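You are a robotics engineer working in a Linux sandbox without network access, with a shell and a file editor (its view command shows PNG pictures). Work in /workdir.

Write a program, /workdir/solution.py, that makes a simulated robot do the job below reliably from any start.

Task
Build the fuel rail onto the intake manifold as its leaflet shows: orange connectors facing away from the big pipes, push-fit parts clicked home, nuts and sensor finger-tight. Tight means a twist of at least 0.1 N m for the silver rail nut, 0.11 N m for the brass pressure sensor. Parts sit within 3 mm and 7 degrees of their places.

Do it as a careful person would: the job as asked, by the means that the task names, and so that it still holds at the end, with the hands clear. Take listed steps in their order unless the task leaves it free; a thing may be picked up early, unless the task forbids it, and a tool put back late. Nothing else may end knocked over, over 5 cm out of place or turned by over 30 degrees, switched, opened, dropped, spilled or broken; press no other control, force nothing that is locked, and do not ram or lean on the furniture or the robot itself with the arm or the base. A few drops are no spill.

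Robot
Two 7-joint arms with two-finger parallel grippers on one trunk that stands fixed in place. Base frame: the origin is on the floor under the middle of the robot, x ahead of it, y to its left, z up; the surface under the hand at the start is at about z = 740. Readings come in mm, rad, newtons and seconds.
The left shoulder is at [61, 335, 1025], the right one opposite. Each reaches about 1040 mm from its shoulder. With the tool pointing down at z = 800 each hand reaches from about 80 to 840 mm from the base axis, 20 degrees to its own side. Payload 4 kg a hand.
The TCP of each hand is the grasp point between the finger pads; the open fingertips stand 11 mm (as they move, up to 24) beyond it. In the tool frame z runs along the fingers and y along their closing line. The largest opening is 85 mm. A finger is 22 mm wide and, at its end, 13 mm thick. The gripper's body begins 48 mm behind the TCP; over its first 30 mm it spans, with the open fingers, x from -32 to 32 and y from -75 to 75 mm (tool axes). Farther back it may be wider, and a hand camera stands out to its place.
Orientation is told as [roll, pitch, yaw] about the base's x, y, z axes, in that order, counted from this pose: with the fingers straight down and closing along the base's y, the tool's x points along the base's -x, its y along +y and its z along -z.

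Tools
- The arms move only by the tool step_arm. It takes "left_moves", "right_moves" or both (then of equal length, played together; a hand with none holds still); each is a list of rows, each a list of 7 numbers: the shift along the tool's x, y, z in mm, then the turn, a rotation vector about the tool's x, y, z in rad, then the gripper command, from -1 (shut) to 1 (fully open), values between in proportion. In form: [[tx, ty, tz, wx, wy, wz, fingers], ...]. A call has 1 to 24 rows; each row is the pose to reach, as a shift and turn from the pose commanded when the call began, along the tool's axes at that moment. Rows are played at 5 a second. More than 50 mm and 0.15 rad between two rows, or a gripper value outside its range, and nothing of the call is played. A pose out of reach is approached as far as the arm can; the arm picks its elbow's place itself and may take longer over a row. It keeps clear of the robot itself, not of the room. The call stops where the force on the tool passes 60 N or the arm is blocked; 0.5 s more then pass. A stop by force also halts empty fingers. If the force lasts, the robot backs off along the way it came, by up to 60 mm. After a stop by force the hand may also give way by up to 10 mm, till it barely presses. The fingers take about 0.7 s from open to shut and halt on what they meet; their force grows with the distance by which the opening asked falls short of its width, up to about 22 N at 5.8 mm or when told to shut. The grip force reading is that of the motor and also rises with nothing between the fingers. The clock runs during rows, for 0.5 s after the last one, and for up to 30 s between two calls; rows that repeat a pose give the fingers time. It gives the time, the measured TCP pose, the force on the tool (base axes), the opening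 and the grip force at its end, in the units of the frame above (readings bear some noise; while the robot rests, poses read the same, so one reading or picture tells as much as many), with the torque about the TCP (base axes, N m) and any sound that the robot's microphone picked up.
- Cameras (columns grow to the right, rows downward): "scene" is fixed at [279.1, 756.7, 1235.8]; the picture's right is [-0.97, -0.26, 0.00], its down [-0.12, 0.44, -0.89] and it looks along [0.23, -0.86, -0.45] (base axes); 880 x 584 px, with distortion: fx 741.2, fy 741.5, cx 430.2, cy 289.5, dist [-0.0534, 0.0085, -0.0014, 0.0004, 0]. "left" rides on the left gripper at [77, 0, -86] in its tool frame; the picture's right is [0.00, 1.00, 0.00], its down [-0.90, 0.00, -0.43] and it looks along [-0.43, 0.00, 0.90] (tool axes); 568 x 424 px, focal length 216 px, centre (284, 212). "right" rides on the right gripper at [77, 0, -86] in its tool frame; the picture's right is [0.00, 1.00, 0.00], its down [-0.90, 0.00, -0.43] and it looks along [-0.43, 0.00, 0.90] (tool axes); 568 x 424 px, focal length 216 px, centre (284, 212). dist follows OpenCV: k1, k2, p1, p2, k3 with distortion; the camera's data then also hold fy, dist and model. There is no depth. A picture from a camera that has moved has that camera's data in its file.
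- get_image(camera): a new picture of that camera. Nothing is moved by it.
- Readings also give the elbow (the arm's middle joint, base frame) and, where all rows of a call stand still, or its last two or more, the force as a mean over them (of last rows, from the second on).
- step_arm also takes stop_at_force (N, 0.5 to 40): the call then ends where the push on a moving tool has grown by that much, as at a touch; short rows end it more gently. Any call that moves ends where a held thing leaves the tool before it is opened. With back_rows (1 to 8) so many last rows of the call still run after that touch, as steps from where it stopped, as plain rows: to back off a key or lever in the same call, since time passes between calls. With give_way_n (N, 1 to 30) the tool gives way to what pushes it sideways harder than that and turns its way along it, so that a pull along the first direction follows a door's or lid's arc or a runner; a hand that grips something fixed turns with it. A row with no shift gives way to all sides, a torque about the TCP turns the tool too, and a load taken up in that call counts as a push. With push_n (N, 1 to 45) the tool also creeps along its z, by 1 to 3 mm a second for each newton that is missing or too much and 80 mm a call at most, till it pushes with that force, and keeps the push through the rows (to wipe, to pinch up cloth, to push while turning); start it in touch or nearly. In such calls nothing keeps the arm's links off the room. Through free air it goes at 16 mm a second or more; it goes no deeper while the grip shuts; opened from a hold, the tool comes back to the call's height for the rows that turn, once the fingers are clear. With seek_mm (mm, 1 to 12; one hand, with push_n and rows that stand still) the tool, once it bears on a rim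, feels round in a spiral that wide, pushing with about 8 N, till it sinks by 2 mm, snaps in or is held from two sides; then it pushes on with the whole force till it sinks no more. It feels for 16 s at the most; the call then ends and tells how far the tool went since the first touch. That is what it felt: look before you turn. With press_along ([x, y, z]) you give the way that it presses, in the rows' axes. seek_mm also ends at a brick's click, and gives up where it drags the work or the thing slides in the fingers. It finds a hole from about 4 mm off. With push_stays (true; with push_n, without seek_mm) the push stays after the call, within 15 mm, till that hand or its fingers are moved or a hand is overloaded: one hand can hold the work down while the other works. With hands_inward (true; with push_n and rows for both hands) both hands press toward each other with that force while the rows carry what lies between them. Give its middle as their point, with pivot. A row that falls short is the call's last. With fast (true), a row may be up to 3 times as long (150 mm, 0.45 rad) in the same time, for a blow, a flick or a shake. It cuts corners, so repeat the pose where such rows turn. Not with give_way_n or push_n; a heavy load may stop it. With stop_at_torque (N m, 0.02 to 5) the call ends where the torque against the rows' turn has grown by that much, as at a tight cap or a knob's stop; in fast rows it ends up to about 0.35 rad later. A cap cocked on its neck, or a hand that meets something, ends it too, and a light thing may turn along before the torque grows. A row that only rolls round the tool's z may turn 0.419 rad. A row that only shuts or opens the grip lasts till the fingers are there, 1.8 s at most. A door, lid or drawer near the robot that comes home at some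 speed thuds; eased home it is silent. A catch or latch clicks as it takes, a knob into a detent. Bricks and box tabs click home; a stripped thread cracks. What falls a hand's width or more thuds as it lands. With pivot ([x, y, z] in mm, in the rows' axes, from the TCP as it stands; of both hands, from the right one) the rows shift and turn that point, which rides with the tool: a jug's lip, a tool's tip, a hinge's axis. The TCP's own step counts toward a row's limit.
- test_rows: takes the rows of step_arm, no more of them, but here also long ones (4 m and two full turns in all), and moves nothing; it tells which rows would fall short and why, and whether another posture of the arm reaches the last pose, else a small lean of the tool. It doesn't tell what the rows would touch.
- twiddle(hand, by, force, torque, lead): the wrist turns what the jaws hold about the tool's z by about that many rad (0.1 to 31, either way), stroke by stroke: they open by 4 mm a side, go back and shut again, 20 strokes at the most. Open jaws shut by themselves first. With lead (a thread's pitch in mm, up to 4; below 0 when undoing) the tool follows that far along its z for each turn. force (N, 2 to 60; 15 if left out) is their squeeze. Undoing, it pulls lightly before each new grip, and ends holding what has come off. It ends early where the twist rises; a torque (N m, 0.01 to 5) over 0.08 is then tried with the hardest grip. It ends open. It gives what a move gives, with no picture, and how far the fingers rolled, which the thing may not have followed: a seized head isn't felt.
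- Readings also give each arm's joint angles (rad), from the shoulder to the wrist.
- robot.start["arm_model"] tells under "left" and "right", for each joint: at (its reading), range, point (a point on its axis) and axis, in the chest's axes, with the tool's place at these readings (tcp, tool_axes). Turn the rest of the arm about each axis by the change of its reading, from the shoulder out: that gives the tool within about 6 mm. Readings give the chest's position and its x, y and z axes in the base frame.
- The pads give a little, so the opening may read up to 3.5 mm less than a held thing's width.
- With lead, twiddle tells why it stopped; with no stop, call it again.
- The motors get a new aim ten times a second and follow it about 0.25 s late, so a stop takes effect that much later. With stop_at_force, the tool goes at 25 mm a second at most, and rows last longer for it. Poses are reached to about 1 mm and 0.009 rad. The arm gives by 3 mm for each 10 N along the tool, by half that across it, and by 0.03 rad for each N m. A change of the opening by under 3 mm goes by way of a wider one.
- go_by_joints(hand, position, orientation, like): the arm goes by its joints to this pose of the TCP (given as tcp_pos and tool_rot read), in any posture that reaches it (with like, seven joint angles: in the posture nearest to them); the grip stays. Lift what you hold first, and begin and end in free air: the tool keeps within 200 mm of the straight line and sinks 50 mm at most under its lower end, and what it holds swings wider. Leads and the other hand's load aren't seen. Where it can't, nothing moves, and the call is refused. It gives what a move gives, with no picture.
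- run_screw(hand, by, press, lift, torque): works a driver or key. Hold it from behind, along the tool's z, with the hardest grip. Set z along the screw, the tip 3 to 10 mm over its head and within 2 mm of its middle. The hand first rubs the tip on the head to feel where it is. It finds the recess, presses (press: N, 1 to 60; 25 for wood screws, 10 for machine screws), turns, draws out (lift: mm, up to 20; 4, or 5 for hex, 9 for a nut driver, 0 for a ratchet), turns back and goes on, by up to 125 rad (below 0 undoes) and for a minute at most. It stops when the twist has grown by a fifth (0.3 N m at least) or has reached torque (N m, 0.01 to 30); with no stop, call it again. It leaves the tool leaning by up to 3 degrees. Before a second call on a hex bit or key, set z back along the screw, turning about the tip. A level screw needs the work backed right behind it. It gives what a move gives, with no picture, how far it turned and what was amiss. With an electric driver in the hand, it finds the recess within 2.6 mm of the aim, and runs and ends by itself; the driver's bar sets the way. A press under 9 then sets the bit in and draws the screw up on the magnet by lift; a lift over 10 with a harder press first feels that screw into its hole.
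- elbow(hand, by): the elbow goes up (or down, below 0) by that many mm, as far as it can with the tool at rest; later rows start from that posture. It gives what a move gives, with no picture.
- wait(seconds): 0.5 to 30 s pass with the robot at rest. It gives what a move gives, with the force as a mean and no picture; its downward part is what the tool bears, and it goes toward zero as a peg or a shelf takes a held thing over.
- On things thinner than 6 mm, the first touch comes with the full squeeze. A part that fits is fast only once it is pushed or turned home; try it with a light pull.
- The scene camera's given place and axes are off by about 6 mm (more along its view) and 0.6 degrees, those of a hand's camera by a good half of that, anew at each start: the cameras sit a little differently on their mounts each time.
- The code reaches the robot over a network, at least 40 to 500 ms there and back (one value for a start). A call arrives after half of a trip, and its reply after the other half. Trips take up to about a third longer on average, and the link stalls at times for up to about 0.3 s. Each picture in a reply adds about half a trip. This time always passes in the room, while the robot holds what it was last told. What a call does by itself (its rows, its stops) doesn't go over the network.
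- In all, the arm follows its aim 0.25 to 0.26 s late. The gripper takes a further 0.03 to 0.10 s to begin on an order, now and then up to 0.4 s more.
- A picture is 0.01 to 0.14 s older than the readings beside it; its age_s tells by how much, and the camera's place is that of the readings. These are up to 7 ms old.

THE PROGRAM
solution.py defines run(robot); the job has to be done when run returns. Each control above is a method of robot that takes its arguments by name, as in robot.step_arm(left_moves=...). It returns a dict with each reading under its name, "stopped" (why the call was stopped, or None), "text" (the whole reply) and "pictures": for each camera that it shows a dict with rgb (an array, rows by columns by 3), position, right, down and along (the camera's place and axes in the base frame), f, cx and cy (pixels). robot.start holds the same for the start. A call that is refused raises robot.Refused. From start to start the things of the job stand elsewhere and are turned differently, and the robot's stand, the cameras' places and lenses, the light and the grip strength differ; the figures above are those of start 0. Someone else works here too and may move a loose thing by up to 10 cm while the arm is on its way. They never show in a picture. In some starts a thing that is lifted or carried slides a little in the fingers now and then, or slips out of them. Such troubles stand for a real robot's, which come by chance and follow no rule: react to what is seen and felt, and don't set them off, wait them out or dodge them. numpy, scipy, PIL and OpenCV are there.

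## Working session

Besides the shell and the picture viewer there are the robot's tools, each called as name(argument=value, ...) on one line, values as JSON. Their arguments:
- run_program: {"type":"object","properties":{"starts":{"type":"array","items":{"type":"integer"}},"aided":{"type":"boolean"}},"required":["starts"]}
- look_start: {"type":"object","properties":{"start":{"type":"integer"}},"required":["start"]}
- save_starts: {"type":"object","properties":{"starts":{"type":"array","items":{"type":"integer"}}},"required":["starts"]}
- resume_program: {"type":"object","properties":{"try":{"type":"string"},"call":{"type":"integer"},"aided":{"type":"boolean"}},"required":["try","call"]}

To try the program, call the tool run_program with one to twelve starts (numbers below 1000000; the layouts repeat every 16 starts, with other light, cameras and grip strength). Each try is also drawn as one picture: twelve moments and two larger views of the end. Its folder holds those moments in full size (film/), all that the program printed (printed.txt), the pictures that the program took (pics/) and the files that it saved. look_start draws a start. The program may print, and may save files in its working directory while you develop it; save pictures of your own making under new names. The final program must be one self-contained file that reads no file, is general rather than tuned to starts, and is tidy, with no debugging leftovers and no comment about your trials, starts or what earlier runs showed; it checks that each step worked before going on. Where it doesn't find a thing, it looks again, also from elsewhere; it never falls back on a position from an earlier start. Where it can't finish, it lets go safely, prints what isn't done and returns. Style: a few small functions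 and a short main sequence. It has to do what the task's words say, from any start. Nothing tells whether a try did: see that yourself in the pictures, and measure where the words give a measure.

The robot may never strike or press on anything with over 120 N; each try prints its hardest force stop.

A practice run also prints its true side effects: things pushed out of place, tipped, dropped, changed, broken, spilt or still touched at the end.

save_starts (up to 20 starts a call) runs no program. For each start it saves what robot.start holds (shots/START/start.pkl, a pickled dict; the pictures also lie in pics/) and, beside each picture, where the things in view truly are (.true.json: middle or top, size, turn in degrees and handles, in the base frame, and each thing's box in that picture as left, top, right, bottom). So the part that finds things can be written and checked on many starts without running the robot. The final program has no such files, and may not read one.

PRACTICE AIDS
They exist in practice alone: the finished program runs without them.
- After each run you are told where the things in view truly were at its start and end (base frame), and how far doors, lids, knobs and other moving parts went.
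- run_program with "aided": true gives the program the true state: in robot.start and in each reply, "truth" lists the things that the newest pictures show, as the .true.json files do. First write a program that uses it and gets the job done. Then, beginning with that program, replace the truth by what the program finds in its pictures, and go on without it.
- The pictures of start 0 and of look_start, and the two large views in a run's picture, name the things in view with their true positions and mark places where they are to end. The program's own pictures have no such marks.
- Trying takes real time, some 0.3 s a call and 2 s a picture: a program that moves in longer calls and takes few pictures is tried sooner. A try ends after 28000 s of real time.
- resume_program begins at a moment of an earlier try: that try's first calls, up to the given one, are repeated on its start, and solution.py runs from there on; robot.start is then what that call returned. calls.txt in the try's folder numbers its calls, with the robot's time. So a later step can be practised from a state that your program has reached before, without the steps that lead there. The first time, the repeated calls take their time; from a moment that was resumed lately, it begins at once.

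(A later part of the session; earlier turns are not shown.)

```bash
cd /workdir; cat src/h_job.py src/dev_log.py; cat mk.sh lg.sh
```

```text
# ---------------------------------------------------------------- routes

def stopovers(bench, thing):
    """Groups of poses for putting a thing down on the way: upright ones first, then lying ones."""
    kind, solids = thing.kind, bench.obstacles(thing)
    if kind == "rail":
        poses = [frame(-pull * bench.pose[:3, 0]) @ thing.pose for pull in (45, 35, 25, 15)]
        return [[pose] for pose in poses if clearance(apply(pose, body(kind)), solids) > 1.5]
    spots, places = apply(bench.pose, list(product((-85, -65), range(-190, 220, 20), [5]))), []
    merit = distances(spots, solids).min(0).clip(None, 60) - abs(spots[:, 1]) / 20
    for _ in range(3):
        places.append(spots[merit.argmax(), :2])
        merit[norm(spots[:, :2] - places[-1], axis=1) < 90] = -np.inf
    rolls = (0, pi) if kind == "injector" else TURNS
    groups = [[(*place, yaw, 0, 0) for yaw in TURNS] for place in places if kind != "injector"]
    groups += [[(*place, yaw, RESTS[kind][-1], roll) for roll in rolls]
               for place in places for yaw in pi / 4 * np.array([2, 6, 3, 5])]
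    groups = [resting(kind, np.array(group), bench.level) for group in groups]
    groups = [group for group in groups if clearance(apply(group[0], body(kind)), solids) > 8]
    holes = [bench.pose @ frame((0, y, RACK_TOP - 10)) for y in RACK_HOLES if kind == "injector"]
    rack = [hole @ turn for hole in holes if clearance(apply(hole, (0, 0, 55)), solids) > 15 for turn in SPUN[::2]]
    return [rack] + groups if rack else groups


def effort(moves):
    return sum(move.tightness + 0.3 for move in moves) if moves else np.inf


def route(bench, thing):
    """The moves that bring a thing to a seat with the least effort, or none."""
    def extend(moves, thing, terms, count):
        """Tries to finish these moves with so many more."""
        if count == 1 and thing.kind in KEYED:
            terms = terms[terms[:, 0] == 0]
        for goals in [seats] if count == 1 else [group for group in groups if count == 2 or tilt(group[0]) > 0.1]:
            if is_roomy() or (effort(moves) if moves else 0) + 0.3 * count > effort(best) - 0.15:
                return
            move = planner.move(thing, terms, goals)
            if move and count > 1:
                there = Thing(thing.kind, move.goal)
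                extend([*moves, move], there, even_terms(there), count - 1)
            elif move and effort([*moves, move]) < effort(best) - 0.15:
                best[:] = [*moves, move]

    def is_roomy():
        return best and max(move.tightness for move in best) < 0.5

    turns = SPUN[:1] if thing.kind in KEYED else SPUN
    seats = [bench.manifold @ seat @ turn for seat in bench.missing(thing.kind) for turn in turns]
    planner, groups, best = Planner(bench.arms, bench.obstacles(thing), bench.level), stopovers(bench, thing), []
    for terms in planner.options(thing):
        for count in (1, 2, 3):
            extend([], thing, terms, count)
        if is_roomy():
            break
    return best


def aside(bench, thing):
    """A move that takes a thing to a stopover, or None."""
    planner = Planner(bench.arms, bench.obstacles(thing), bench.level)
    groups = [group for group in stopovers(bench, thing) if apart(group[0], thing.pose) > 50]
    moves = (planner.move(thing, terms, group) for terms in planner.options(thing) for group in groups)
    return next(filter(None, moves), None)


def difficulty(bench, thing, solids):
    planner = Planner(bench.arms, solids, bench.level)
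    return planner.difficulty(thing, next(planner.options(thing)))


def blockers(bench, thing):
    """The loose parts without which the thing would be much easier to take, the nearest first."""
    def gap(other):
        return distances(apply(thing.pose, body(thing.kind)), pieces_of([other])).min()

    close = sorted((other for other in bench.but(thing) if other.kind in PARTS and gap(other) < 60), key=gap)
    aim = difficulty(bench, thing, bench.obstacles(thing)) - 0.7
    if not close or difficulty(bench, thing, bench.obstacles(thing, *close)) > aim:
        return []
    return [other for other in close if difficulty(bench, thing, bench.obstacles(thing, other)) < aim] or close


# ---------------------------------------------------------------- handling

# Rounds of small sideways offsets at which a thing is tried in its hole.
NUDGES = [[(0, 0)] * 2 + [(r * np.cos(a), r * np.sin(a)) for a in np.arange(count) * 2 * pi / count + r]
          for r, count in ((0.9, 4), (1.7, 7), (2.6, 9))]


def take(bench, thing, move):
    """Picks the thing up; returns its pose in the tool's frame."""
    arm, at = move.arm, thing.pose @ move.hold
    log("TAKE", thing.kind, arm.side, move.width, "lean", np.degrees(pi - tilt(at)), np.degrees(pi - tilt(move.goal @ move.hold)), "T", move.tightness, pstr(move.goal))  #DEV
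    bench.set_fingers(arm, min(move.width + SPARE, 85))
    bench.travel(arm, raised(before(at), 20))
    arm.go(before(at), before(at, 8), step=5, stop_at_force=4)
    if arm.feel(at, 4, 2) > 2.5:
        bench.snags += placed(hand_model(arm.width)[:2], raised(arm.pose, -25))
        raise Trouble(f"the fingers met something beside the {thing.kind}")
    arm.grip(0)
    if not move.width - 5 < arm.width < move.width + 2.5:
        raise Trouble(f"the fingers did not shut on the {thing.kind}")
    held = inv(move.hold)
    held[[0, 2], 3] += (inv(arm.pose) @ at)[[0, 2], 3]
    if arm.feel(raised(arm.aim, 30), 15) < -8:
        raise Trouble(f"the {thing.kind} is stuck")
    bench.loose, bench.snags = bench.but(thing), []
    return held


def carry(bench, arm, kind, held, pose):
    """Brings the held thing to the pose and looks at it; returns how it sits in the fingers by then."""
    width = arm.width
    bench.travel(arm, pose @ inv(held), apply(held, body(kind)))
    if arm.width < max(width - 5, 4):
        raise Trouble(f"the {kind} slipped out")
    view = arm.look()
    about = frame(apply(arm.pose, (0, 0, 18)), rotvec(arm.pose))
    doubt = np.array([1, 1, 1, 0.03, 0.02, 0.02] if kind == "rail" else [0.5, 0.1, 4, 0.005, 0.08, 0.005])
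    seen, agreement = refine(MODELS[kind], arm.pose @ held, [view], doubt, about, view.hand[:8], (6, 4, 2, 1.5))
    change = inv(about) @ seen @ inv(arm.pose @ held) @ about
    log("  inhand", change[:3, 3], np.degrees(rotvec(change)), agreement)  #DEV
    is_in_full_view = kind in KEYED and held[2, 2] < -0.9
    has_slid = norm(change[:3, 3]) > 2 or norm(rotvec(change)) > 0.08
    return inv(arm.pose) @ seen if (is_in_full_view or has_slid) and agreement > 0.35 else held, view


def enter(bench, arm, kind, held, pose, entry, inside):
    """Brings the held thing to `entry` above the pose and lowers it, pecking round until it gets below
    `inside`. Returns the tool's pose for where it went in."""
    is_seat = bench.is_by_seat(Thing(kind, pose))
    for nudges in NUDGES:
        held, view = carry(bench, arm, kind, held, raised(pose, entry + 8))
        if is_seat:
            seat = inv(bench.manifold) @ pose
            bench.follow_manifold([view], view.hand[:8] + placed(MODELS[kind], arm.pose @ held))
            pose = bench.manifold @ seat
        height = entry
        for nudge in nudges:
            goal = frame((*nudge, 0)) @ pose @ inv(held)
            arm.go(raised(goal, height + 2))
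            height = arm.feel(raised(goal, -1), 3, 1.5 if entry < 30 else 2.5) - 1
            log("  peck", np.array(nudge), height, (arm.pose @ held - pose)[:2, 3])  #DEV
            if height < inside:
                return goal
            arm.go(raised(arm.aim, 3))
    raise Trouble(f"the {kind} found no way in")


def let_go(arm, width):
    arm.grip(min(width + SPARE, 85))
    arm.feel(arm.aim @ BACK, 10)


def put_down(bench, kind, held, move):
    """Puts the held thing down; an injector in the rack then drops to the bottom of its hole."""
    entry = Relief(bench.obstacles(), bench.level, [1]).lack(apply(move.goal, body(kind))).max(initial=2)
    enter(bench, move.arm, kind, held, move.goal, entry, 6)
    let_go(move.arm, move.width)
    thing = Thing(kind, move.goal.copy())
    if kind == "injector" and tilt(thing.pose) < 0.1 and not bench.is_by_seat(thing):
        thing.pose[2, 3] = bench.level + RACK_TOP - 22
    bench.loose.append(thing)


def press(bench, arm, spot):
    """Pushes on a spot with the shut fingertips, harder each time, till something clicks."""
    ends = np.array([tool(spot + (0, 0, fingertip(0)), yaw) for yaw in heading(arm.pose) + TURNS[::2]])
    planner = Planner([arm], [piece for piece in bench.obstacles() if clearance(spot, [piece]) > 4], bench.level)
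    best, _ = cheapest(arm.strain(ends) + 0.3 * abs(wrap(TURNS[::2])), lambda k: planner.tightness(ends[k], 0))
    bench.set_fingers(arm, 0)
    bench.travel(arm, raised(ends[best or 0], 30))
    for force in (18, 28, 40):
        if not arm.has_clicked():
            height = arm.feel(raised(ends[best or 0], -20), force, 2) - 20
            log("  press", height, arm.heard)  #DEV
    arm.go(raised(ends[best or 0], 30))


def screw(arm, kind, pose, height):
    """Turns the part, which stands this high over its seat, by its flats; tells whether it came tight."""
    spot, width, depth, _ = GRIPS[kind][0]
    at = tool(apply(pose @ spot, (0, 0, fingertip(width) - depth)), arm.bearing(arm.pose))
    arm.grip(width + SPARE)
    if tilt(arm.pose) < pi - 0.1:
        arm.go(raised(arm.aim, 25), raised(at, height + 25))
    for stint in range(4):
        arm.feel(raised(at, max(height - stint * 4 * PITCH, 3)), 5)
        if arm.twiddle(4 * 2 * pi):
            log("  tight at", arm.pose[2, 3] - at[2, 3])  #DEV
            return True
    return False


def install(bench, kind, held, move):
    """Fits the held thing to its seat and checks that it is there and fast."""
    arm, (_, entry, inside, fastening), seat = move.arm, STEPS[kind], inv(bench.manifold) @ move.goal
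    arm.heard = ""
    goal = enter(bench, arm, kind, held, move.goal, entry, inside)
    is_fast = fastening != "thread" or screw(arm, kind, bench.manifold @ seat, arm.pose[2, 3] - goal[2, 3])
    for force in (8, 12):
        if fastening == "click" and not arm.has_clicked():
            height = arm.feel(raised(goal, -6), force, 1.5) - 6
            log("  push", height)  #DEV
    let_go(arm, move.width)
    if fastening == "click" and not arm.has_clicked():
        bench.loose.append(Thing(kind, bench.manifold @ seat))
        press(bench, arm, apply(bench.manifold @ seat, (0, 0, 10 if kind == "rail" else body(kind)[:, 2].max())))
        bench.loose.pop()
        is_fast = arm.has_clicked()
    if not (bench.inspect(arm, kind, seat) and is_fast):
        raise Trouble(f"the {kind} is not home")
    bench.loose.pop()
    bench.fitted.append(Thing(kind, seat))


def set_aside(bench, thing):
    """Moves a thing to a stopover; tells whether there was a way."""
    move = aside(bench, thing)
    if move:
        thing = bench.examine(thing, move.arm, heading(thing.pose @ move.hold))
        move = aside(bench, thing)
    if move:
        log("ASIDE", thing.kind)  #DEV
        put_down(bench, thing.kind, take(bench, thing, move), move)
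    return bool(move)


# ---------------------------------------------------------------- the job

def make_room(bench):
    """Sets aside a part that would be hard to get at once the rail is on; tells whether there was one."""
    built = pieces_of((kind, bench.manifold @ frame(place))
                      for kind in ("spacer", "injector", "rail") for place in STEPS[kind].seats)
    for thing in bench.loose:
        if thing.kind not in ("spacer", "grommet", "rail") and near(middle(*thing), built, 130):
            later = difficulty(bench, thing, bench.obstacles(*bench.loose) + built)
            if later > 1.2 and later > difficulty(bench, thing, bench.obstacles(thing)) + 0.7:
                return set_aside(bench, thing)
    return False


def advance(bench, kind):
    """Makes the next move towards fitting a part of this kind; tells whether any is still missing."""
    things = [thing for thing in reversed(bench.loose) if thing.kind == kind]
    if not things:
        raise Trouble(f"no {kind} is in sight")
    plans = ((thing, route(bench, thing)) for thing in sorted(things, key=lambda thing: tilt(thing.pose) > 0.3))
    thing, moves = next((plan for plan in plans if plan[1]), (things[0], None))
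    if moves:
        thing = bench.examine(thing, moves[0].arm, heading(thing.pose @ moves[0].hold))
        moves = route(bench, thing)
    if (not moves or moves[0].tightness > 0.5) and any(set_aside(bench, other) for other in blockers(bench, thing)):
        return True
    if not moves:
        bench.snags = []
        raise Trouble(f"there is no way to move the {kind}")
    held = take(bench, thing, moves[0])
    try:
        (install if len(moves) == 1 else put_down)(bench, kind, held, moves[0])
    except Trouble:
        if moves[0].arm.is_holding():
            moves[0].arm.feel(raised(moves[0].arm.aim, 30), 25)
            put_down(bench, kind, held, moves[0]._replace(goal=thing.pose))
        raise
    return bool(bench.missing(kind))


def free_hands(bench):
    """Lowers what a hand still holds till it touches, lets go and draws back."""
    for arm in bench.arms:
        if arm.is_holding():
            arm.go(raised(arm.aim, bench.level - arm.pose[2, 3]), step=5, stop_at_force=3)
        if not arm.is_parked():
            arm.grip(min(arm.width + SPARE, 85))
            arm.go(arm.aim @ BACK, step=5, stop_at_force=10)


def repeat(bench, step, *arguments):
    """Repeats a step while it has more to do, looking the bench over again after each setback."""
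    setbacks, is_in_doubt = 0, False
    for _ in range(40):
        try:
            if is_in_doubt:
                free_hands(bench)
                bench.survey(25 * (-1) ** setbacks)
            is_in_doubt = False
            if not step(bench, *arguments):
                return
        except Trouble as trouble:
            setbacks, is_in_doubt = setbacks + 1, True
            log("TROUBLE", trouble)  #DEV
            if setbacks > 5:
                raise
    raise Trouble("the work made no headway")


def run(robot):
    bench = Bench(robot)
    try:
        bench.calibrate()
        repeat(bench, Bench.survey)
        repeat(bench, make_room)
        for kind in STEPS:
            repeat(bench, advance, kind)
    except Trouble as trouble:
        print(f"Stopped: {trouble}. Not fitted:", ", ".join(kind for kind in STEPS for _ in bench.missing(kind)))
        with suppress(Trouble):
            free_hands(bench)
    for arm in bench.arms:
        with suppress(Trouble):
            bench.travel(arm, arm.home)
import pickle, time
J7=[0]; LOG=open('log.txt','w',buffering=1); JOINTS=open('joints.txt','w',buffering=1); CALLS=[0]; TAG=['']
def log(*a): print(*[np.round(x,2).tolist() if isinstance(x,np.ndarray) else round(float(x),3) if isinstance(x,(float,np.floating)) else x for x in a],file=LOG)
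def pstr(T): return '[%.1f %.1f %.1f] tilt %.1f yaw %.1f'%(*T[:3,3],np.degrees(tilt(T)),np.degrees(np.arctan2(T[1,0],T[0,0])))
def log_reply(s,r):
    k=s.side+'_'; CALLS[0]+=1
    ex={a:b for a,b in r.items() if not(a.startswith(('stopped in','left_','right_','chest')) or 'joints allow' in a or a in('text','pictures','truth','t','arm_model')) and b is not None}
    t=tool_terms(s.pose)
    log('  #%d'%(CALLS[0]-2),s.side[0],r['t'],'[%.1f %.1f %.1f] h%.2f'%tuple(t[:4]),'l%.2f,%.2f'%tuple(t[4:]) if norm(t[4:])>.015 else '','w',s.width,'F',r[k+'contact_force'],*(('M',r[k+'moment']) if J7[0] else ('Mz',r[k+'moment'][2])),ex or '')
    print(CALLS[0]-2,s.sign,*s.pose[:3].ravel().round(3),*r[k+'joint angles'],*r[k+'elbow'],file=JOINTS)
def log_view(s,pic):
    CALLS[0]+=1
    pickle.dump(dict(pic=pic,pose=s.pose,w=s.width,mount=s.mount,side=s.side),open('v%04d.pkl'%(CALLS[0]-2),'wb'))
    log('  #%d'%(CALLS[0]-2),'look',s.side[0])
#!/bin/bash
# mk.sh extra.py... : dev build of solution.py
cat src/[a-y]_*.py src/dev_log.py "$@" > solution.py; python3 -m py_compile solution.py && rm -rf __pycache__
#!/bin/bash
# lg.sh RUN_startN [from] [width]: compact log
tail -n +${2:-1} runs/$1/log.txt | sed -E "s/; the commanded pose[^\"']*//g; s/stopped in row ([0-9]+) \((left|right) hand\): the force on the tool changed by as much as was asked/STOP\1/; s/, 'stopped in row.*//; s/'stopped': //; s/ Mz -?0\.0[012]? / /; s/F \[-?[01]\.[0-9], -?[01]\.[0-9], -?[01]\.[0-9]\]//; s/, /,/g; s/  +/ /g" | cut -c1-${3:-260}
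```

```bash
cd /workdir; cat src/c_vision.py src/d_parts.py
```

```text
# ---------------------------------------------------------------- pictures and edges

class View:
    """A hand camera's picture with the place it was taken from."""

    def __init__(self, picture, mount, hand):
        self.told = frame(picture["position"])
        self.told[:3, :3] = np.transpose([picture[key] for key in ("right", "down", "along")])
        self.focal, self.centre = picture["f"], np.array([picture["cx"], picture["cy"]]) - 0.5
        self.rgb, self.hand = picture["rgb"], hand
        self.toned = 16 * np.sqrt(self.rgb.astype(np.float32))
        self.colours = colour_shares(self.rgb)
        self.remount(mount)
        self.clear = np.zeros(self.rgb.shape[:2], np.uint8)
        self.clear[2:-50, 2:-2] = 1
        for piece in hand[:8]:
            pixels = self.project(corners(piece._replace(half=piece.half + 0.6)))
            cv2.fillConvexPoly(self.clear, cv2.convexHull(pixels.round().astype(np.int32)), 0)

    def remount(self, mount):
        self.pose = self.told @ mount
        self.eye = self.pose[:3, 3]

    def project(self, points):
        local = (points - self.eye.astype(points.dtype)) @ self.pose[:3, :3].astype(points.dtype)
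        return local[..., :2] / np.maximum(local[..., 2:], 5) * self.focal + self.centre.astype(points.dtype)


def colour_shares(rgb):
    """For each named colour, a picture of how well each pixel matches it, from 0 to 255."""
    pixels = rgb.astype(np.float32)
    mat = pixels[(pixels[..., 2] > 1.35 * pixels[..., 0]) & (pixels[..., 2] > 1.12 * pixels[..., 1]) & (pixels[..., 2] > 90)]
    if len(mat) > 2000:
        pixels *= np.float32([96, 122, 154] / np.median(mat, 0))
    hue, saturation, value = cv2.split(cv2.cvtColor(pixels, cv2.COLOR_RGB2HSV))
    value, shares = np.minimum(value, 255), {}
    for name, (h0, h1, s0, s1, v0, v1) in COLOURS.items():
        off = [(abs((hue - (h0 + h1) / 2 + 180) % 360 - 180) - (h1 - h0) / 2) / 6,
               (s0 - saturation) / 0.08, (saturation - s1) / 0.08, (v0 - value) / 25, (value - v1) / 25]
        shares[name] = (255 * np.clip(1 - np.max(off, 0), 0, 1)).astype(np.uint8)
    return shares


def sample(image, pixels):
    """The image's values at a two-dimensional array of pixels; 0 outside it."""
    return cv2.remap(image, pixels.astype(np.float32), None, cv2.INTER_LINEAR)


def match(view, edges, reach):
    """For each model edge point, the picture's edge within reach: pixel, normal and strength."""
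    pixel = view.project(edges[:, :3])
    along = view.project(edges[:, :3] + 0.1 * edges[:, 3:]) - pixel
    normal = along[:, ::-1] * [1, -1] / (norm(along, axis=1)[:, None] + 1e-9)
    steps = np.arange(-reach - 1, reach + 1.01, 0.5)
    profile = sample(view.toned, pixel[:, None] + steps[:, None] * normal[:, None])
    slope, steps = norm(profile[:, 2:] - profile[:, :-2], axis=2), steps[2:-2]
    left, middle, right = slope[:, :-2], slope[:, 1:-1], slope[:, 2:]
    peak = middle * (middle >= left) * (middle >= right)
    best = np.arange(len(pixel)), (np.sqrt(peak) * np.exp(-0.7 * (steps / reach) ** 2)).argmax(1)
    offset = steps[best[1]] + 0.25 * np.clip(((right - left) / (2 * middle - left - right + 1e-6))[best], -1, 1)
    return pixel + offset[:, None] * normal, normal, np.clip((peak[best] - 4) / 20, 0, 1)


def sightings(model, pose, views, reach, others=()):
    """Per view: the model's visible edge points, in its own frame, and their matches."""
    pieces, found = placed(model, pose), []
    for view in views:
        edges = np.vstack([outline(piece, view.eye) for piece in pieces if piece.has_edges])
        edges = edges[sample(view.clear, view.project(edges[None, :, :3]))[0] > 0]
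        edges = edges[~hidden(edges[:, :3], view.eye, [*pieces, *others])]
        if len(edges) > 5:
            found.append((view, apply(inv(pose), edges[:, :3]), *match(view, edges, reach)))
    return found


def misses(found, pose):
    """By how many pixels the model at this pose misses each matched edge."""
    return np.concatenate([((view.project(apply(pose, points)) - pixel) * normal).sum(1)
                           for view, points, pixel, normal, _ in found])


def refine(model, pose, views, doubt, about=None, others=(), reaches=(4, 3, 2, 1.5)):
    """Fits a pose to the pictures' edges; returns it with the share of edges that agree.

    `doubt` is how far it may be off, in shifts along and turns round the axes of the pose `about`."""
    def moved(x):
        return about @ frame(*np.reshape(x * doubt, (2, 3))) @ inv(about) @ pose

    x, about = np.zeros(6), pose if about is None else about
    for reach in reaches:
        found = sightings(model, moved(x), views, reach, others)
        if not found:
            return pose, 0
        strength, miss = np.concatenate([f[-1] for f in found]), misses(found, moved(x))
        slopes = np.transpose([misses(found, moved(x + e)) - miss for e in 1e-3 * np.eye(6)]) / 1e-3
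        step = np.zeros(6)
        for _ in range(8):
            weighted = slopes.T * strength / (1 + ((miss + slopes @ step) / (0.3 * reach)) ** 2)
            step = -np.linalg.solve(weighted @ slopes + np.eye(6), weighted @ miss + x)
        x = x + step
    return moved(x), strength @ (abs(miss + slopes @ step) < 0.8) / (len(miss) + 8)


# ---------------------------------------------------------------- things known by their holes

def floor_plan(bench, height):
    """A grid of points over the work top, 1 mm apart, at this height."""
    x, y = np.mgrid[-170:300, -400:400]
    return np.float32(np.dstack([x, y, np.full(x.shape, height)]) + bench[:3, 3])


def hole_map(views, plan, radius):
    """How much each point of the plan looks like a dark hole in a bright face."""
    total = count = 0
    for view in views:
        pixels = view.project(plan)
        light, seen = np.log(sample(view.toned.mean(2), pixels) + 10), sample(view.clear, pixels)
        for angle in np.arange(12) * pi / 6:
            outer, inner = (cv2.warpAffine(light, np.c_[np.eye(2), r * np.array([np.cos(angle), np.sin(angle)])],
                                           light.shape[::-1]) for r in (radius + 2, radius - 2))
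            total = total + np.clip((outer - inner) / 0.15, -1, 1) * seen / 12
        count = count + seen
    return cv2.GaussianBlur(total / np.maximum(count, 1).astype(np.float32), (0, 0), 1)


def peaks(heat, plan, least):
    """The points of the plan where the heat peaks, hottest first."""
    tops = (heat == cv2.dilate(heat, np.ones((9, 9)))) & (heat > least)
    return plan[tops][np.argsort(-heat[tops])].astype(float)


def find_by_holes(groups, views, bench, height, slack=3, yaws=np.arange(-pi, pi, 0.008)):
    """The level pose that best explains groups of holes, each (height, radius, places); and its score."""
    plan = floor_plan(bench, height)
    heats = [hole_map(views, floor_plan(bench, height + top), radius) for top, radius, _ in groups]
    turns = Rotation.from_euler("z", yaws[:, None]).as_matrix()[:, :2, :2]
    origins = np.vstack([peaks(heat, plan, 0.3)[:40, None, :2] - turns @ place
                         for heat, (_, _, places) in zip(heats, groups) for place in places])
    if not len(origins):
        return bench, 0
    score = np.mean([sample(cv2.dilate(heat, np.ones((slack, slack))) + 0.1 * heat,
                            (origins + turns @ place - plan[0, 0, :2])[..., ::-1])
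                     for heat, (_, _, places) in zip(heats, groups) for place in places], 0)
    best = np.unravel_index(score.argmax(), score.shape)
    return frame((*origins[best], plan[0, 0, 2]), (0, 0, yaws[best[1]])), score[best]


def calibrate(views, bench):
    """From views of the rack: the camera's true seat on its mount, the bench's pose, and the share of the
    holes' edges that agree."""
    def settle(x):
        for view in views:
            view.remount(frame(x[:3], x[3:6]))
        return bench @ frame(x[6:9], (0, 0, x[9]))

    plan, found = floor_plan(bench, RACK_TOP), []
    for view in views:
        spots = peaks(hole_map([view], plan, 5.5), plan, 0.55)
        for hole in np.array([(0, y, RACK_TOP) for y in RACK_HOLES]):
            gaps = norm(apply(bench, hole) - spots, axis=1)
            if gaps.min(initial=99) < 20:
                found.append((view, np.array([hole, hole]), view.project(spots[gaps.argmin()]), np.eye(2), np.ones(2)))
    x, doubt = np.zeros(10), np.array([4, 4, 6, 0.007, 0.007, 0.007, 20, 20, 3, 0.1])
    for scale, reach in ((5, 0), (1.5, 2.5), (0.7, 2), (0.7, 1.5), (0.7, 0)):
        if len(found) < 3:
            return np.eye(4), bench, 0
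        strength = np.concatenate([f[-1] for f in found])
        x = least_squares(lambda x: np.r_[strength * scale * np.arctan(misses(found, settle(x)) / scale), x / doubt], x,
                          x_scale=doubt).x
        found = sightings(RACK, settle(x), views, reach) if reach else found
    return frame(x[:3], x[3:6]), settle(x), strength @ (abs(misses(found, settle(x))) < 0.8) / len(strength)
# ---------------------------------------------------------------- finding the small parts

DICE = np.random.default_rng(0)
DIRECTIONS = Rotation.random(200, DICE).apply([0, 0, 1])
CONNECTOR = np.array([point for point in skin(PARTS["injector"], 1.5) if point[6] == 0])


class Likeness:
    """Tells how well the colours in pictures fit a kind of part at given poses."""

    def __init__(self, kind):
        model, self.groups = PARTS[kind], []
        points, grown = DICE.permutation(skin(model, 1.2)), [piece._replace(half=piece.half + 1.4) for piece in model]
        colours = np.array([model[int(number)].colour for number in points[:, 6]])
        shares = {name: np.mean(colours == name) ** 0.4 for name in sorted(set(colours))}
        for name, share in shares.items():
            share /= sum(shares.values())
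            on, normal = np.hsplit(points[colours == name][:int(200 * share), :6], 2)
            around = on + 2.2 * normal
            shown = np.array([(normal @ way).clip(0) * ~hidden(on + 0.1 * normal, 1e4 * way, model) for way in DIRECTIONS])
            beside = np.array([~hidden(around - 200 * way, 1e4 * way, grown) for way in DIRECTIONS])
            shown, beside = (seen / (seen.sum(1, keepdims=True) + 1) for seen in (shown, beside))
            self.groups.append((name, np.float32(np.vstack([on, around]).T), np.float32(np.c_[shown, -0.6 * beside] * share / 255),
                                share * (1 - shown.sum(1)) / 2))

    def __call__(self, poses, views):
        total = 0
        for view in views:
            seen = np.float32(inv(view.pose) @ poses)
            way = (np.einsum("nij,ni->nj", seen[:, :3, :3], seen[:, :3, 3]) @ DIRECTIONS.T).argmin(1)
            for name, points, weights, unseen in self.groups:
                x, y, z = (seen[:, :3, :3] @ points + seen[:, :3, 3:]).transpose(1, 0, 2)
                pixels = np.stack([x / z * view.focal + float(view.centre[0]), y / z * view.focal + float(view.centre[1])], -1)
                total += (sample(view.colours[name], pixels) * weights[way]).sum(1) + unseen[way]
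        return total / len(views)


likeness = cache(Likeness)


def resting(kind, places, level):
    """Poses that touch the level, from rows of: x and y of the first piece, yaw, slant and roll."""
    poses = frames("ZYZ", places[:, 2:])
    poses[:, :2, 3] = places[:, :2] - poses[:, :2, :3] @ MODELS[kind][0].pose[:3, 3]
    poses[:, 2, 3] = level - (poses[:, 2, :3] @ body(kind).T).min(1) + 5 * (kind == "injector") * poses[:, 2, 2] ** 8
    return poses


def search(kind, spot, views, level):
    """Poses near the spot whose colours fit: the best at each slant of rest, and the best that lean on
    something. Each comes with whether it leans."""
    long, rests = kind == "injector", RESTS[kind]
    starts = np.array([(group, *spot[:2], yaw, slant, roll) for group, slant in enumerate([*rests, 0.6, 1.35, 1.8, 2.4])
                       for yaw in np.arange(0, 2 * pi, 0.4 if long else 0.8) for roll in (0, pi)[:1 + long]])
    group, x = starts[:, 0], starts[:, 1:]
    for size, kept in ((1, 8), (0.8, 5), (0.7, 3), (0.6, 2), (0.5, 2), (0.4, 2), (0.3, 1), (0.25, 1), (0.2, 1), (0.1, 1)):
        steps = DICE.normal(0, size * np.array([5, 5, 0.3, 0.3, 0.5 * long]), (24, *x.shape))
        steps *= DICE.random(steps.shape) < 0.7
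        steps[0], steps[:, group < len(rests), 3:] = 0, 0
        fits = likeness(kind)(resting(kind, (x + steps).reshape(-1, 5), level), views).reshape(24, -1)
        x, fits = (x + steps)[fits.argmax(0), np.arange(len(x))], fits.max(0)
        order = np.argsort(-fits)
        keep = [k for g in set(group) for k in order[group[order] == g][:kept] if fits[k] > fits.max() - 0.15 - 0.4 * size]
        x, fits, group = x[keep], fits[keep], group[keep]
        if fits.max() < 0.4 - 0.25 * size:
            return []
    return list(zip(resting(kind, x, level), group >= len(rests)))


def best_roll(pose, views):
    """An injector's pose, turned round its axis till the connector best covers what is orange."""
    poses, score = pose @ frames("z", np.arange(0, 2 * pi, 0.02)[:, None]), 0
    points, normals = (CONNECTOR[:, k:k + 3] @ poses[:, :3, :3].transpose(0, 2, 1) for k in (0, 3))
    points += pose[:3, 3]
    for view in views:
        pixels, rays = view.project(points), view.eye - points
        areas = (normals * rays).sum(2).clip(0) / norm(rays, axis=2) ** 3 * sample(view.clear, pixels)
        areas[areas > 0] *= ~hidden(points[areas > 0], view.eye, placed(PARTS["injector"][3:6], pose))
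        score += (areas * (sample(np.maximum(view.colours["orange"], view.colours["brown"]), pixels) - 127.0)).sum(1)
    return poses[np.argmax(score)]


def polish(kind, pose, views, others, doubt):
    """Refines a part's pose; returns it with how well both its edges and its colours fit."""
    def rolled(pose):
        return best_roll(pose, views) if kind == "injector" and tilt(pose) < 0.5 else pose

    about = frame(middle(kind, pose))
    pose, agreement = refine(PARTS[kind], rolled(pose), views, np.array(doubt), about, others, (2.5, 1.5, 1.5))
    pose = rolled(pose)
    if kind in ("spacer", "grommet") and pose[2, 2] < 0:
        pose = pose @ frame((0, 0, body(kind)[:, 2].max()), (pi, 0, 0))
    return pose, agreement * likeness(kind)(pose[None], views)[0].clip(0) ** 0.5


def fittest(found):
    """Of pairs of a pose and its fit, the best."""
    return max(found, key=lambda pair: pair[1])


def locate(kind, spot, views, others, level):
    """The best pose for a part of this kind at the spot, and its fit."""
    around = spot + 12 * np.array([(0, 0, 0), (1, 0, 0), (-1, 0, 0), (0, 1, 0), (0, -1, 0)])
    views = [view for view in views if sample(view.clear, view.project(around)[None]).all()]
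    views = sorted(views, key=lambda view: norm(view.eye - spot) + 200 * hidden(spot[None], view.eye, others)[0])[:4]
    others = near([spot + share * (view.eye - spot) for view in views for share in (0, 0.2, 0.4)] + [spot], others, 50)
    found = [(frame(spot), 0)]
    plain = [(resting(kind, np.array([(*spot[:2], 0, 0, 0)]), level)[0], False)] * (kind != "injector")
    for pose, leans in plain + search(kind, spot, views, level) if views else []:
        turn = 0.15 if leans or kind == "injector" else 0.003
        pose, fit = polish(kind, pose, views, others, (2, 2, 1 if turn > 0.1 else 0.4, turn, turn, 0.15))
        points = apply(pose, body(kind)[body(kind)[:, 2] > 25 * (kind == "injector")])
        sunk, covered = -clearance(points, others), hidden(points, spot + (0, 0, 1000), others).mean()
        fit -= 0.06 * leans + 0.04 * (tilt(pose) > 2.5) + 0.05 * max(sunk - 2, 0) + 0.3 * covered
        found.append((pose, fit))
    return fittest(found)


def patches(kind, views, bench):
    """Spots where a telling colour of the part shows in about its size, the clearest first."""
    for colour, radius, height in PATCHES[kind]:
        plan, total, count = floor_plan(bench, height), 0, 1e-20
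        for view in views:
            pixels = view.project(plan)
            weight = sample(view.clear, pixels) * (((plan - np.float32(view.eye))[..., :2] ** 2).sum(2) + 4e4) ** -2
            total, count = total + sample(view.colours[colour], pixels) * weight / 255, count + weight
        heat, wide = (cv2.GaussianBlur(total / count, (0, 0), k * radius) for k in (0.7, 1.6))
        if kind == "nut":
            heat += 0.6 * hole_map(views, floor_plan(bench, 11), 4)
        yield from peaks(heat - 0.8 * wide, plan, 0.1 if colour in ("black", "silver") else 0.04)
```

```bash
cd /workdir; ls runs | tail -20; for s in 29 36 18 22; do echo == $s; n=$(grep -n "TAKE rail" runs/021_start$s/log.txt | head -1 | cut -d: -f1); ./lg.sh 021_start$s $n 200 | awk '/TAKE nut/{exit} {print}' | head -60; done
```

```text
019_start20
019_start23
019_start26
019_start3
019_start4
019_start7
020_start0
020_start1
020_start15
020_start2
020_start3
020_start5
021_start16
021_start17
021_start18
021_start22
021_start29
021_start30
021_start31
021_start36
== 29
TAKE rail left 20 lean 0.039 0.084 T 0 [502.9 112.2 838.4] tilt 0.3 yaw -90.5
 #374 l 694.3 [622.2 70.8 834.9] h-1.57 w 27.6 
 #375 l 695.3 [625.1 105.5 833.2] h-1.57 w 27.6 
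 #376 l 697.7 [625.1 103.5 795.8] h-1.57 w 27.6 
 #377 l 699.3 [625.4 103.2 788.6] h-1.57 w 27.6 
 #378 l 700.2 [625.3 103.2 788.7] h-1.57 w 19.1 
 #379 l 702.2 [626.2 103.9 818.6] h-1.57 w 19.1 F [-0.7,0.1,-4.1] 
 #380 l 705.7 [504.3 112.2 882.0] h-1.58 w 19.1 F [-0.4,-0.2,-3.8] 
 #381 look l
 inhand [-0.34,-0.19,0.03] [0.81,-0.58,0.04] 0.601
 manifold [-0.11,-0.34,0.16] -0.179 0.72
 #382 l 707.1 [504.3 112.9 876.5] h-1.58 l0.02,0.01 w 19.1 F [-0.8,-0.4,-3.9] 
 #383 l 708.3 [504.3 111.6 875.5] h-1.58 l0.02,0.01 w 19.1 F [-0.8,0.0,-3.7] Mz 0.04 {"STOP3's line,as far along as the tool got"}
 peck [0,0] 21.89 [1.7,-1.03]
 #384 l 709.1 [503.9 112.1 879.0] h-1.58 l0.02,0.01 w 19.1 F [0.3,-0.4,-4.3] 
 #385 l 709.9 [502.7 112.3 878.0] h-1.58 l0.02,0.01 w 19.1 F [-0.7,-0.2,-4.1] Mz -0.03 
 #386 l 711.5 [502.0 113.2 871.8] h-1.58 l0.01,0.01 w 19.1 F [1.1,0.2,-4.3] {"STOP6's line,as far along as the tool got"}
 peck [0,0] 18.19 [-0.57,0.59]
 #387 l 712.3 [501.5 112.3 875.9] h-1.58 l0.01,0.01 w 19.1 F [1.7,0.6,-4.0] Mz -0.13 
 #388 l 713.1 [503.3 113.2 874.3] h-1.58 l0.01,0.01 w 19.1 F [0.7,-0.2,-3.5] 
 #389 l 716.7 [503.1 113.6 855.3] h-1.58 w 19.1 Mz -0.05 {"STOP15's line,as far along as the tool got"}
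 peck [0.56,0.7] 1.69 [0.53,1.12]
 #390 l 718.3 [502.7 113.3 855.2] h-1.58 l0.02,0.00 w 19.1 F [0.6,0.1,-2.8] {"STOP5's line,as far along as the tool got"}
 push 1.59
 #391 l 720.1 [502.7 113.6 855.0] h-1.58 l0.02,0.01 w 19.1 F [-0.8,-0.6,-2.0] {"STOP6's line,as far along as the tool got",'heard': 'pop'}
 push 1.39
 #392 l 721.0 [502.8 113.7 855.2] h-1.58 l0.02,0.02 w 27.5 
 #393 l 723.0 [503.7 114.2 890.8] h-1.58 l0.02,0.02 w 27.5 
 #394 l 724.7 [503.7 114.2 890.4] h-1.58 l0.02,0.02 w 0.0 
 #395 l 725.7 [502.4 112.7 902.4] h-1.58 w 0.0 
 #396 l 730.5 [502.7 112.8 873.0] h-1.58 w 0.0 F [-0.6,0.1,2.1] {"STOP21's line,as far along as the tool got"}
 press 0.664 pop
 #397 l 733.0 [502.6 111.9 873.3] h-1.58 w 0.0 {"STOP9's line,as far along as the tool got"}
 press 0.964 pop
 #398 l 735.7 [503.0 111.7 872.9] h-1.58 w 0.0 F [-10.0,5.9,35.6] 
 press 0.564 pop
 #399 l 736.5 [504.5 113.7 881.2] h-1.58 w 0.0 
 #400 look l
 manifold [0.42,0.29,0.02] -0.611 0.705
CHECK rail 1 [-0.5 0.1 0.3] tilt 0.5 yaw -0.0 0.582 pop
TROUBLE the rail is not home
 #401 l 738.0 [504.2 113.7 881.0] h-1.58 w 7.9 
 #402 l 740.1 [502.5 113.1 917.2] h-1.58 w 7.9 
 #403 l 741.8 [502.4 113.0 917.0] h-1.58 w 85.2 Mz -0.03 
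 #404 l 745.1 [303.5 136.1 902.7] h-0.01 w 85.2 
 #405 look l
 #406 l 746.9 [438.4 133.8 903.4] h-0.00 w 85.2 
 #407 look l
 #408 l 748.6 [580.4 155.4 903.1] h-0.00 w 85.2 
 #409 look l
 #410 l 750.5 [557.2 324.7 902.9] h-0.00 w 85.2 
 #411 look l
 #412 l 752.0 [429.3 322.6 905.6] h-0.00 w 85.2 
 #413 look l
 #414 l 753.5 [305.8 314.2 901.7] h-0.00 w 85.2 
 #415 look l
 #416 r 755.0 [379.7 -489.4 1061.2] h0.00 w 85.2 Mz -0.04 
 #417 l 757.0 [380.5 490.8 1061.8] h-0.00 w 85.2 
 #418 r 760.2 [301.9 -14.7 902.4] h0.00 w 85.2 
 #419 look r
== 36
TAKE rail left 20 lean 11.067 10.637 T 0.2 [568.7 84.9 837.9] tilt 0.1 yaw -91.5
 #468 l 970.6 [695.4 108.5 819.2] h-2.37 w 27.6 
 #469 l 973.3 [704.2 126.1 820.0] h-1.58 l-0.19,0.02 w 27.6 
 #470 l 975.6 [707.5 125.6 783.0] h-1.58 l-0.19,0.02 w 27.6 
 #471 l 977.2 [709.3 125.9 777.8] h-1.58 l-0.19,0.02 w 27.6 
 #472 l 978.4 [709.8 126.1 778.2] h-1.58 l-0.20,0.02 w 18.8 F [2.6,0.0,1.3] 
 #473 l 980.6 [709.4 125.0 806.7] h-1.58 l-0.19,0.02 w 18.8 F [0.2,0.2,-4.7] 
 #474 l 986.6 [624.7 101.0 937.2] h0.38 l0.05,-0.01 w 18.8 F [0.3,-0.3,-4.3] 
 #475 l 990.4 [570.4 87.1 882.5] h1.54 l0.19,-0.02 w 18.8 F [0.2,-0.8,-3.5] Mz -0.03 
 #476 look l
 inhand [0.57,-0.68,-0.43] [-0.3,-0.77,0.6] 0.516
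 manifold [-0.49,-1.14,0.18] -0.88 0.715
 #477 l 992.3 [570.2 86.1 877.0] h1.55 l0.19,-0.04 w 18.8 F [0.1,0.6,-3.6] Mz 0.03 
 #478 l 995.7 [571.3 86.9 862.2] h1.55 l0.19,-0.04 w 18.8 F [-0.6,0.4,-3.3] {"STOP13's line,as far along as the tool got"}
 peck [0,0] 7.107 [-0.31,0.66]
 #479 l 998.2 [571.2 86.3 856.9] h1.55 l0.18,-0.04 w 18.8 F [0.1,1.0,-2.3] {"STOP9's line,as far along as the tool got",'heard': 'pop,pop'}
 push 1.807
 #480 l 1000.2 [570.9 86.1 856.9] h1.55 l0.19,-0.04 w 18.8 Mz -0.03 {"STOP6's line,as far along as the tool got",'heard': 'pop,snap'}
 push 1.807
 #481 l 1001.4 [571.1 85.7 856.7] h1.56 l0.19,-0.04 w 28.6 Mz 0.03 
 #482 l 1003.7 [577.9 83.9 891.9] h1.56 l0.19,-0.04 w 28.6 
 #483 look l
 manifold [-0.16,-0.01,0.18] -1.225 0.752
CHECK rail 1 [0.4 0.2 1.0] tilt 0.7 yaw 0.3 0.518 pop,poppop,snap
 #484 l 1010.1 [453.6 -29.1 819.3] h-0.01 w 28.6 
 #485 look l
 #486 l 1012.6 [451.6 -148.1 816.1] h-0.01 w 28.6 
 #487 look l
 #488 l 1015.2 [483.2 -90.0 820.6] h-0.01 w 28.6 Mz 0.04 
 #489 look l
EXAMINE nut [451.6 -88.2 739.3] tilt 0.0 yaw 136.5 -> [451.1 -88.1 739.7] tilt 0.0 yaw 136.6 0.661
== 18
TAKE rail right 20 lean 30.0 29.761 T 0 [460.4 -1.0 838.6] tilt 0.2 yaw -90.5
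 #421 r 952.5 [612.1 52.2 818.8] h2.51 w 27.7 
 #422 r 957.1 [617.7 28.6 816.8] h1.73 l-0.52,-0.08 w 27.7 
 #423 r 959.8 [625.9 30.3 780.1] h1.73 l-0.52,-0.08 w 27.7 
 #424 r 961.7 [628.5 31.5 773.0] h1.73 l-0.52,-0.08 w 27.7 Mz -0.03 
 #425 r 963.0 [629.1 31.3 774.3] h1.72 l-0.52,-0.08 w 19.0 Mz -0.03 
 #426 r 965.3 [629.7 30.9 804.1] h1.72 l-0.52,-0.08 w 19.0 F [0.1,0.1,-3.6] 
 #427 r 971.5 [561.1 18.2 959.9] h0.33 w 19.0 F [-1.0,0.0,-3.4] 
 #428 r 977.2 [468.4 -0.5 900.0] h-1.58 l0.52,0.00 w 19.0 F [0.7,-0.1,-3.6] 
 #429 r 978.5 [468.7 -0.6 881.6] h-1.58 l0.52,-0.01 w 19.0 F [0.0,-0.1,-4.4] 
 #430 look r
 inhand [-0.62,-0.34,0.57] [0.6,-0.53,-0.16] 0.555
 manifold [-0.05,0.05,0.06] -0.29 0.813
 #431 r 980.8 [469.0 -0.0 874.9] h-1.58 l0.52,-0.01 w 19.0 F [0.1,0.7,-3.6] 
 #432 r 985.2 [467.5 0.3 853.1] h-1.58 l0.52,-0.01 w 19.0 F [0.6,0.6,-2.1] Mz 0.04 {"STOP16's line,as far along as the tool got"}
 peck [0,0] 1.151 [-0.55,0.09]
 #433 r 987.0 [467.7 0.5 853.0] h-1.58 l0.52,-0.01 w 19.0 F [0.5,0.1,-2.1] Mz -0.03 {"STOP5's line,as far along as the tool got"}
 push 1.051
 #434 r 989.2 [467.9 0.7 853.0] h-1.58 l0.52,-0.01 w 19.0 F [-1.2,-2.9,-3.1] {"STOP5's line,as far along as the tool got",'heard': 'pop'}
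 push 1.051
 #435 r 990.5 [468.6 1.9 852.9] h-1.57 l0.52,-0.00 w 28.2 Mz -0.03 {'heard': 'pop'}
 #436 r 993.1 [485.4 -0.3 882.9] h-1.57 l0.52,-0.00 w 28.2 
 #437 r 995.2 [484.9 0.1 883.2] h-1.57 l0.52,-0.00 w 0.1 
 #438 r 997.9 [460.1 -0.8 901.6] h-1.57 w 0.1 
 #439 r 1003.2 [460.7 -1.1 873.4] h-1.57 w 0.1 {"STOP22's line,as far along as the tool got",'heard': 'snap'}
 press 0.929 poppopsnap
 #440 r 1004.3 [459.5 0.3 902.1] h-1.57 w 0.1 
 #441 look r
 manifold [-0.05,0.04,-0.11] 2.2 0.761
CHECK rail 1 [-0.7 0.2 0.1] tilt 0.1 yaw -0.1 0.579 poppopsnap
 #442 r 1010.5 [380.1 -491.6 1057.7] h0.00 w 0.1 
 #443 l 1014.6 [313.3 -97.6 821.0] h-1.06 w 25.5 
 #444 look l
 #445 l 1017.0 [209.3 -156.1 821.3] h-1.06 w 25.5 
 #446 look l
 #447 l 1019.2 [275.9 -153.1 820.7] h-1.06 w 25.5 
 #448 look l
EXAMINE nut [261.4 -126.6 739.8] tilt 0.0 yaw 69.8 -> [261.7 -126.7 739.9] tilt 0.0 yaw 69.8 0.51
== 22
TAKE rail left 20 lean 0.116 0.337 T 0 [554.2 53.9 839.0] tilt 0.2 yaw 83.2
 #396 l 879.5 [624.2 22.7 836.4] h-1.57 w 27.7 Mz -0.04 
 #397 l 880.9 [623.5 55.7 832.3] h-1.57 w 27.7 
 #398 l 883.3 [624.3 53.6 795.2] h-1.57 w 27.7 Mz 0.05 
 #399 l 885.1 [624.7 54.6 787.1] h-1.57 w 27.7 Mz 0.03 
 #400 l 886.4 [624.9 54.4 787.8] h-1.57 w 19.1 
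 #401 l 888.7 [625.6 54.2 817.5] h-1.57 w 19.1 F [-0.6,-0.3,-4.6] 
 #402 l 894.8 [572.2 53.7 929.0] h0.69 w 19.1 F [0.2,0.7,-3.7] 
 #403 l 897.8 [553.9 51.8 881.9] h1.45 w 19.1 F [-0.9,-0.5,-3.7] 
 #404 look l
 inhand [-0.08,0.22,0.02] [0.61,-0.1,0.08] 0.66
 manifold [-0.42,-0.3,-0.01] -2.531 0.76
 #405 l 900.0 [554.0 51.5 876.5] h1.45 w 19.1 F [0.0,-0.6,-3.8] 
 #406 l 904.6 [554.0 50.9 854.8] h1.45 w 19.1 F [0.0,-0.8,-2.1] {"STOP17's line,as far along as the tool got"}
 peck [0,0] 1.691 [0.03,-0.74]
 #407 l 906.5 [554.0 51.4 854.6] h1.45 w 19.1 {"STOP5's line,as far along as the tool got"}
 push 1.491
 #408 l 908.7 [553.8 52.0 854.3] h1.45 w 19.1 F [0.1,0.4,-2.8] {"STOP5's line,as far along as the tool got"}
 push 1.191
 #409 l 910.1 [554.0 51.9 854.6] h1.45 w 27.8 
 #410 l 912.4 [553.1 51.1 889.7] h1.45 w 27.8 
 #411 l 914.3 [553.1 51.2 889.3] h1.45 w 0.1 
 #412 l 915.6 [554.3 52.7 902.9] h1.45 w 0.1 
 #413 l 921.1 [554.7 52.8 873.4] h1.45 w 0.1 {"STOP23's line,as far along as the tool got"}
 press 0.608 
 #414 l 924.2 [554.7 53.2 873.3] h1.45 w 0.1 {"STOP11's line,as far along as the tool got"}
 press 0.508 
 #415 l 927.3 [555.5 53.4 872.9] h1.45 w 0.1 F [-6.7,4.9,31.9] Mz -0.04 
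 press 0.108 
 #416 l 928.4 [553.4 53.8 881.8] h1.46 l0.02,-0.00 w 0.1 
 #417 look l
 manifold [0.28,-0.15,-0.13] 0.571 0.77
CHECK rail 1 [-0.0 -1.0 0.4] tilt 0.3 yaw 0.3 0.689 
TROUBLE the rail is not home
 #418 l 930.6 [553.2 54.1 881.8] h1.46 l0.02,-0.00 w 8.1 Mz -0.03 
 #419 l 932.9 [553.8 53.7 917.7] h1.46 l0.02,-0.00 w 8.1 
 #420 l 934.9 [554.0 53.7 916.9] h1.46 l0.02,-0.00 w 84.6 
 #421 l 938.4 [304.5 84.4 904.5] h0.00 w 84.6 
 #422 look l
 #423 l 940.9 [439.9 84.0 903.5] h-0.00 w 84.6 
 #424 look l
 #425 l 943.4 [581.4 104.9 903.9] h-0.00 w 84.6 
 #426 look l
 #427 l 946.1 [561.1 274.3 903.6] h0.00 w 84.6 
 #428 look l
 #429 l 948.6 [429.2 274.2 904.1] h0.00 w 84.6 
 #430 look l
 #431 l 951.0 [303.7 265.2 904.3] h0.00 w 84.6 
 #432 look l
 #433 r 953.9 [381.1 -491.7 1058.6] h-0.00 w 84.9 
 #434 l 956.4 [379.4 490.3 1060.5] h-0.00 w 84.6 
 #435 r 959.7 [304.2 -66.3 903.5] h-0.00 w 84.9 Mz 0.04 
 #436 look r
 #437 r 962.2 [440.3 -67.3 904.4] h-0.00 w 84.9 
 #438 look r
 #439 r 964.8 [579.8 -55.8 904.0] h-0.00 w 84.9 
 #440 look r
 #441 r 967.3 [540.2 -216.9 904.5] h-0.00 w 84.9 
 #442 look r
 #443 r 969.6 [430.6 -215.3 903.2] h-0.00 w 84.9 
```

```bash
cd /workdir; ls runs/021_start29 | grep -v pkl; cat runs/021_start29/printed.txt | tail; head -c 1500 runs/021_start29/calls.txt; echo; tail -3 runs/021_start29/calls.txt | cut -c1-200; cat dev/x_rail.py
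```

```text
calls.txt
film
film.png
joints.txt
log.txt
pics
printed.txt
solution.py
1 6.3 s step_arm
2 7.2 s step_arm
3 12.7 s step_arm
4 13.7 s step_arm
5 13.7 s get_image
6 15.8 s step_arm
7 15.8 s get_image
8 19.3 s step_arm
9 19.5 s get_image
10 25.0 s step_arm
11 26.0 s step_arm
12 26.0 s get_image
13 30.5 s step_arm
14 30.6 s get_image
15 34.3 s step_arm
16 34.3 s get_image
17 40.3 s step_arm
18 44.2 s step_arm
19 44.3 s get_image
20 47.8 s step_arm
21 47.8 s get_image
22 53.4 s step_arm
23 54.3 s step_arm
24 54.4 s get_image
25 58.9 s step_arm
26 58.9 s get_image
27 62.6 s step_arm
28 62.7 s get_image
29 66.8 s step_arm
30 66.8 s get_image
31 68.3 s step_arm
32 68.3 s get_image
33 70.0 s step_arm
34 70.0 s get_image
35 71.9 s step_arm
36 71.9 s get_image
37 73.4 s step_arm
38 73.5 s get_image
39 75.0 s step_arm
40 75.0 s get_image
41 77.8 s step_arm
42 80.4 s step_arm
43 81.4 s step_arm
44 81.4 s get_image
45 83.1 s step_arm
46 84.1 s step_arm
47 84.1 s get_image
48 85.8 s step_arm
49 85.9 s get_image
50 87.7 s step_arm
51 87.8 s get_image
52 89.2 s step_arm
53 89.3 s get_image
54 90.9 s step_arm
55 91.0 s get_image
56 122.4 s step_arm
57 122.4 s get_image
58 123.9 s step_arm
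59 124.0 s get_image
60 125.3 s step_arm
61 125.4 s get_image
62 127.8 s step_arm
63 129.7 s step_arm
64 132.0 s step_arm
65 133.6 s step_arm
66 134.5 s step_arm
67 136.5 s step_arm
68 142.4 s step_arm
69 143.7 s step_arm
70 143.8 s get_image
71 144.8 s step_arm
72 146.1 s step_arm
73 147.0 s step_arm
74 147.7 s step_arm
75 153.2 s step_arm
76 153.9 s step_arm
77 154.7 s step_arm
652 1775.9 s step_arm
653 1777.6 s step_arm
654 1779.3 s step_arm

_install=install
def install(bench,kind,held,move):
    if kind!='rail': return _install(bench,kind,held,move)
    arm=move.arm; seat=inv(bench.manifold)@move.goal; J7[0]=1
    T=[(0,0,0)]*4+[(1.2,0,0),(-1.2,0,0),(0,1.2,0),(0,-1.2,0),(0,0,.012),(0,0,-.012),(0,2,0),(2,0,0)]
    for n,(x,y,a) in enumerate(T):
        held,view=carry(bench,arm,kind,held,raised(bench.manifold@seat,29))
        bench.follow_manifold([view],view.hand[:8]+placed(RAIL,arm.pose@held))
        pose=bench.manifold@seat; goal=pose@frame((x,y,0),(0,0,a))@inv(held)
        arm.go(raised(goal,23))
        for h in (16,7):
            height=arm.feel(raised(goal,h),3,1.5)+h
            off=inv(pose)@arm.pose@held
            log('TRIAL',n,[x,y,a],'h',height,'studs',(apply(off,[(-96,34,0),(96,34,0)])-[(-96,34,0),(96,34,0)]),arm.heard)
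            if height>h+1.2: break
        v=arm.look()
        arm.feel(raised(goal,28),10)
    raise Done()
class Done(Exception): pass
def run(robot):
    bench=Bench(robot)
    a=bench.arms[1]; a.go(a.home,a.home)
    try:
        a.note(robot.go_by_joints(hand=a.side,position=a.home[:3,3].tolist(),orientation=[0,0,0],like=[-.45,.12,0,1.68,3.0,-1.34,-2.67])); log('FLIPPED',a.joints)
        a.go(tool((450,-200,1000),0)); log('AT',a.joints); a.unwind(); log('UNWOUND',a.joints)
    except Exception as e: log('EXC',e)
    bench.calibrate(); repeat(bench,Bench.survey)
    try:
        for kind in ('spacer','rail'): repeat(bench,advance,kind)
    except Done: pass
```

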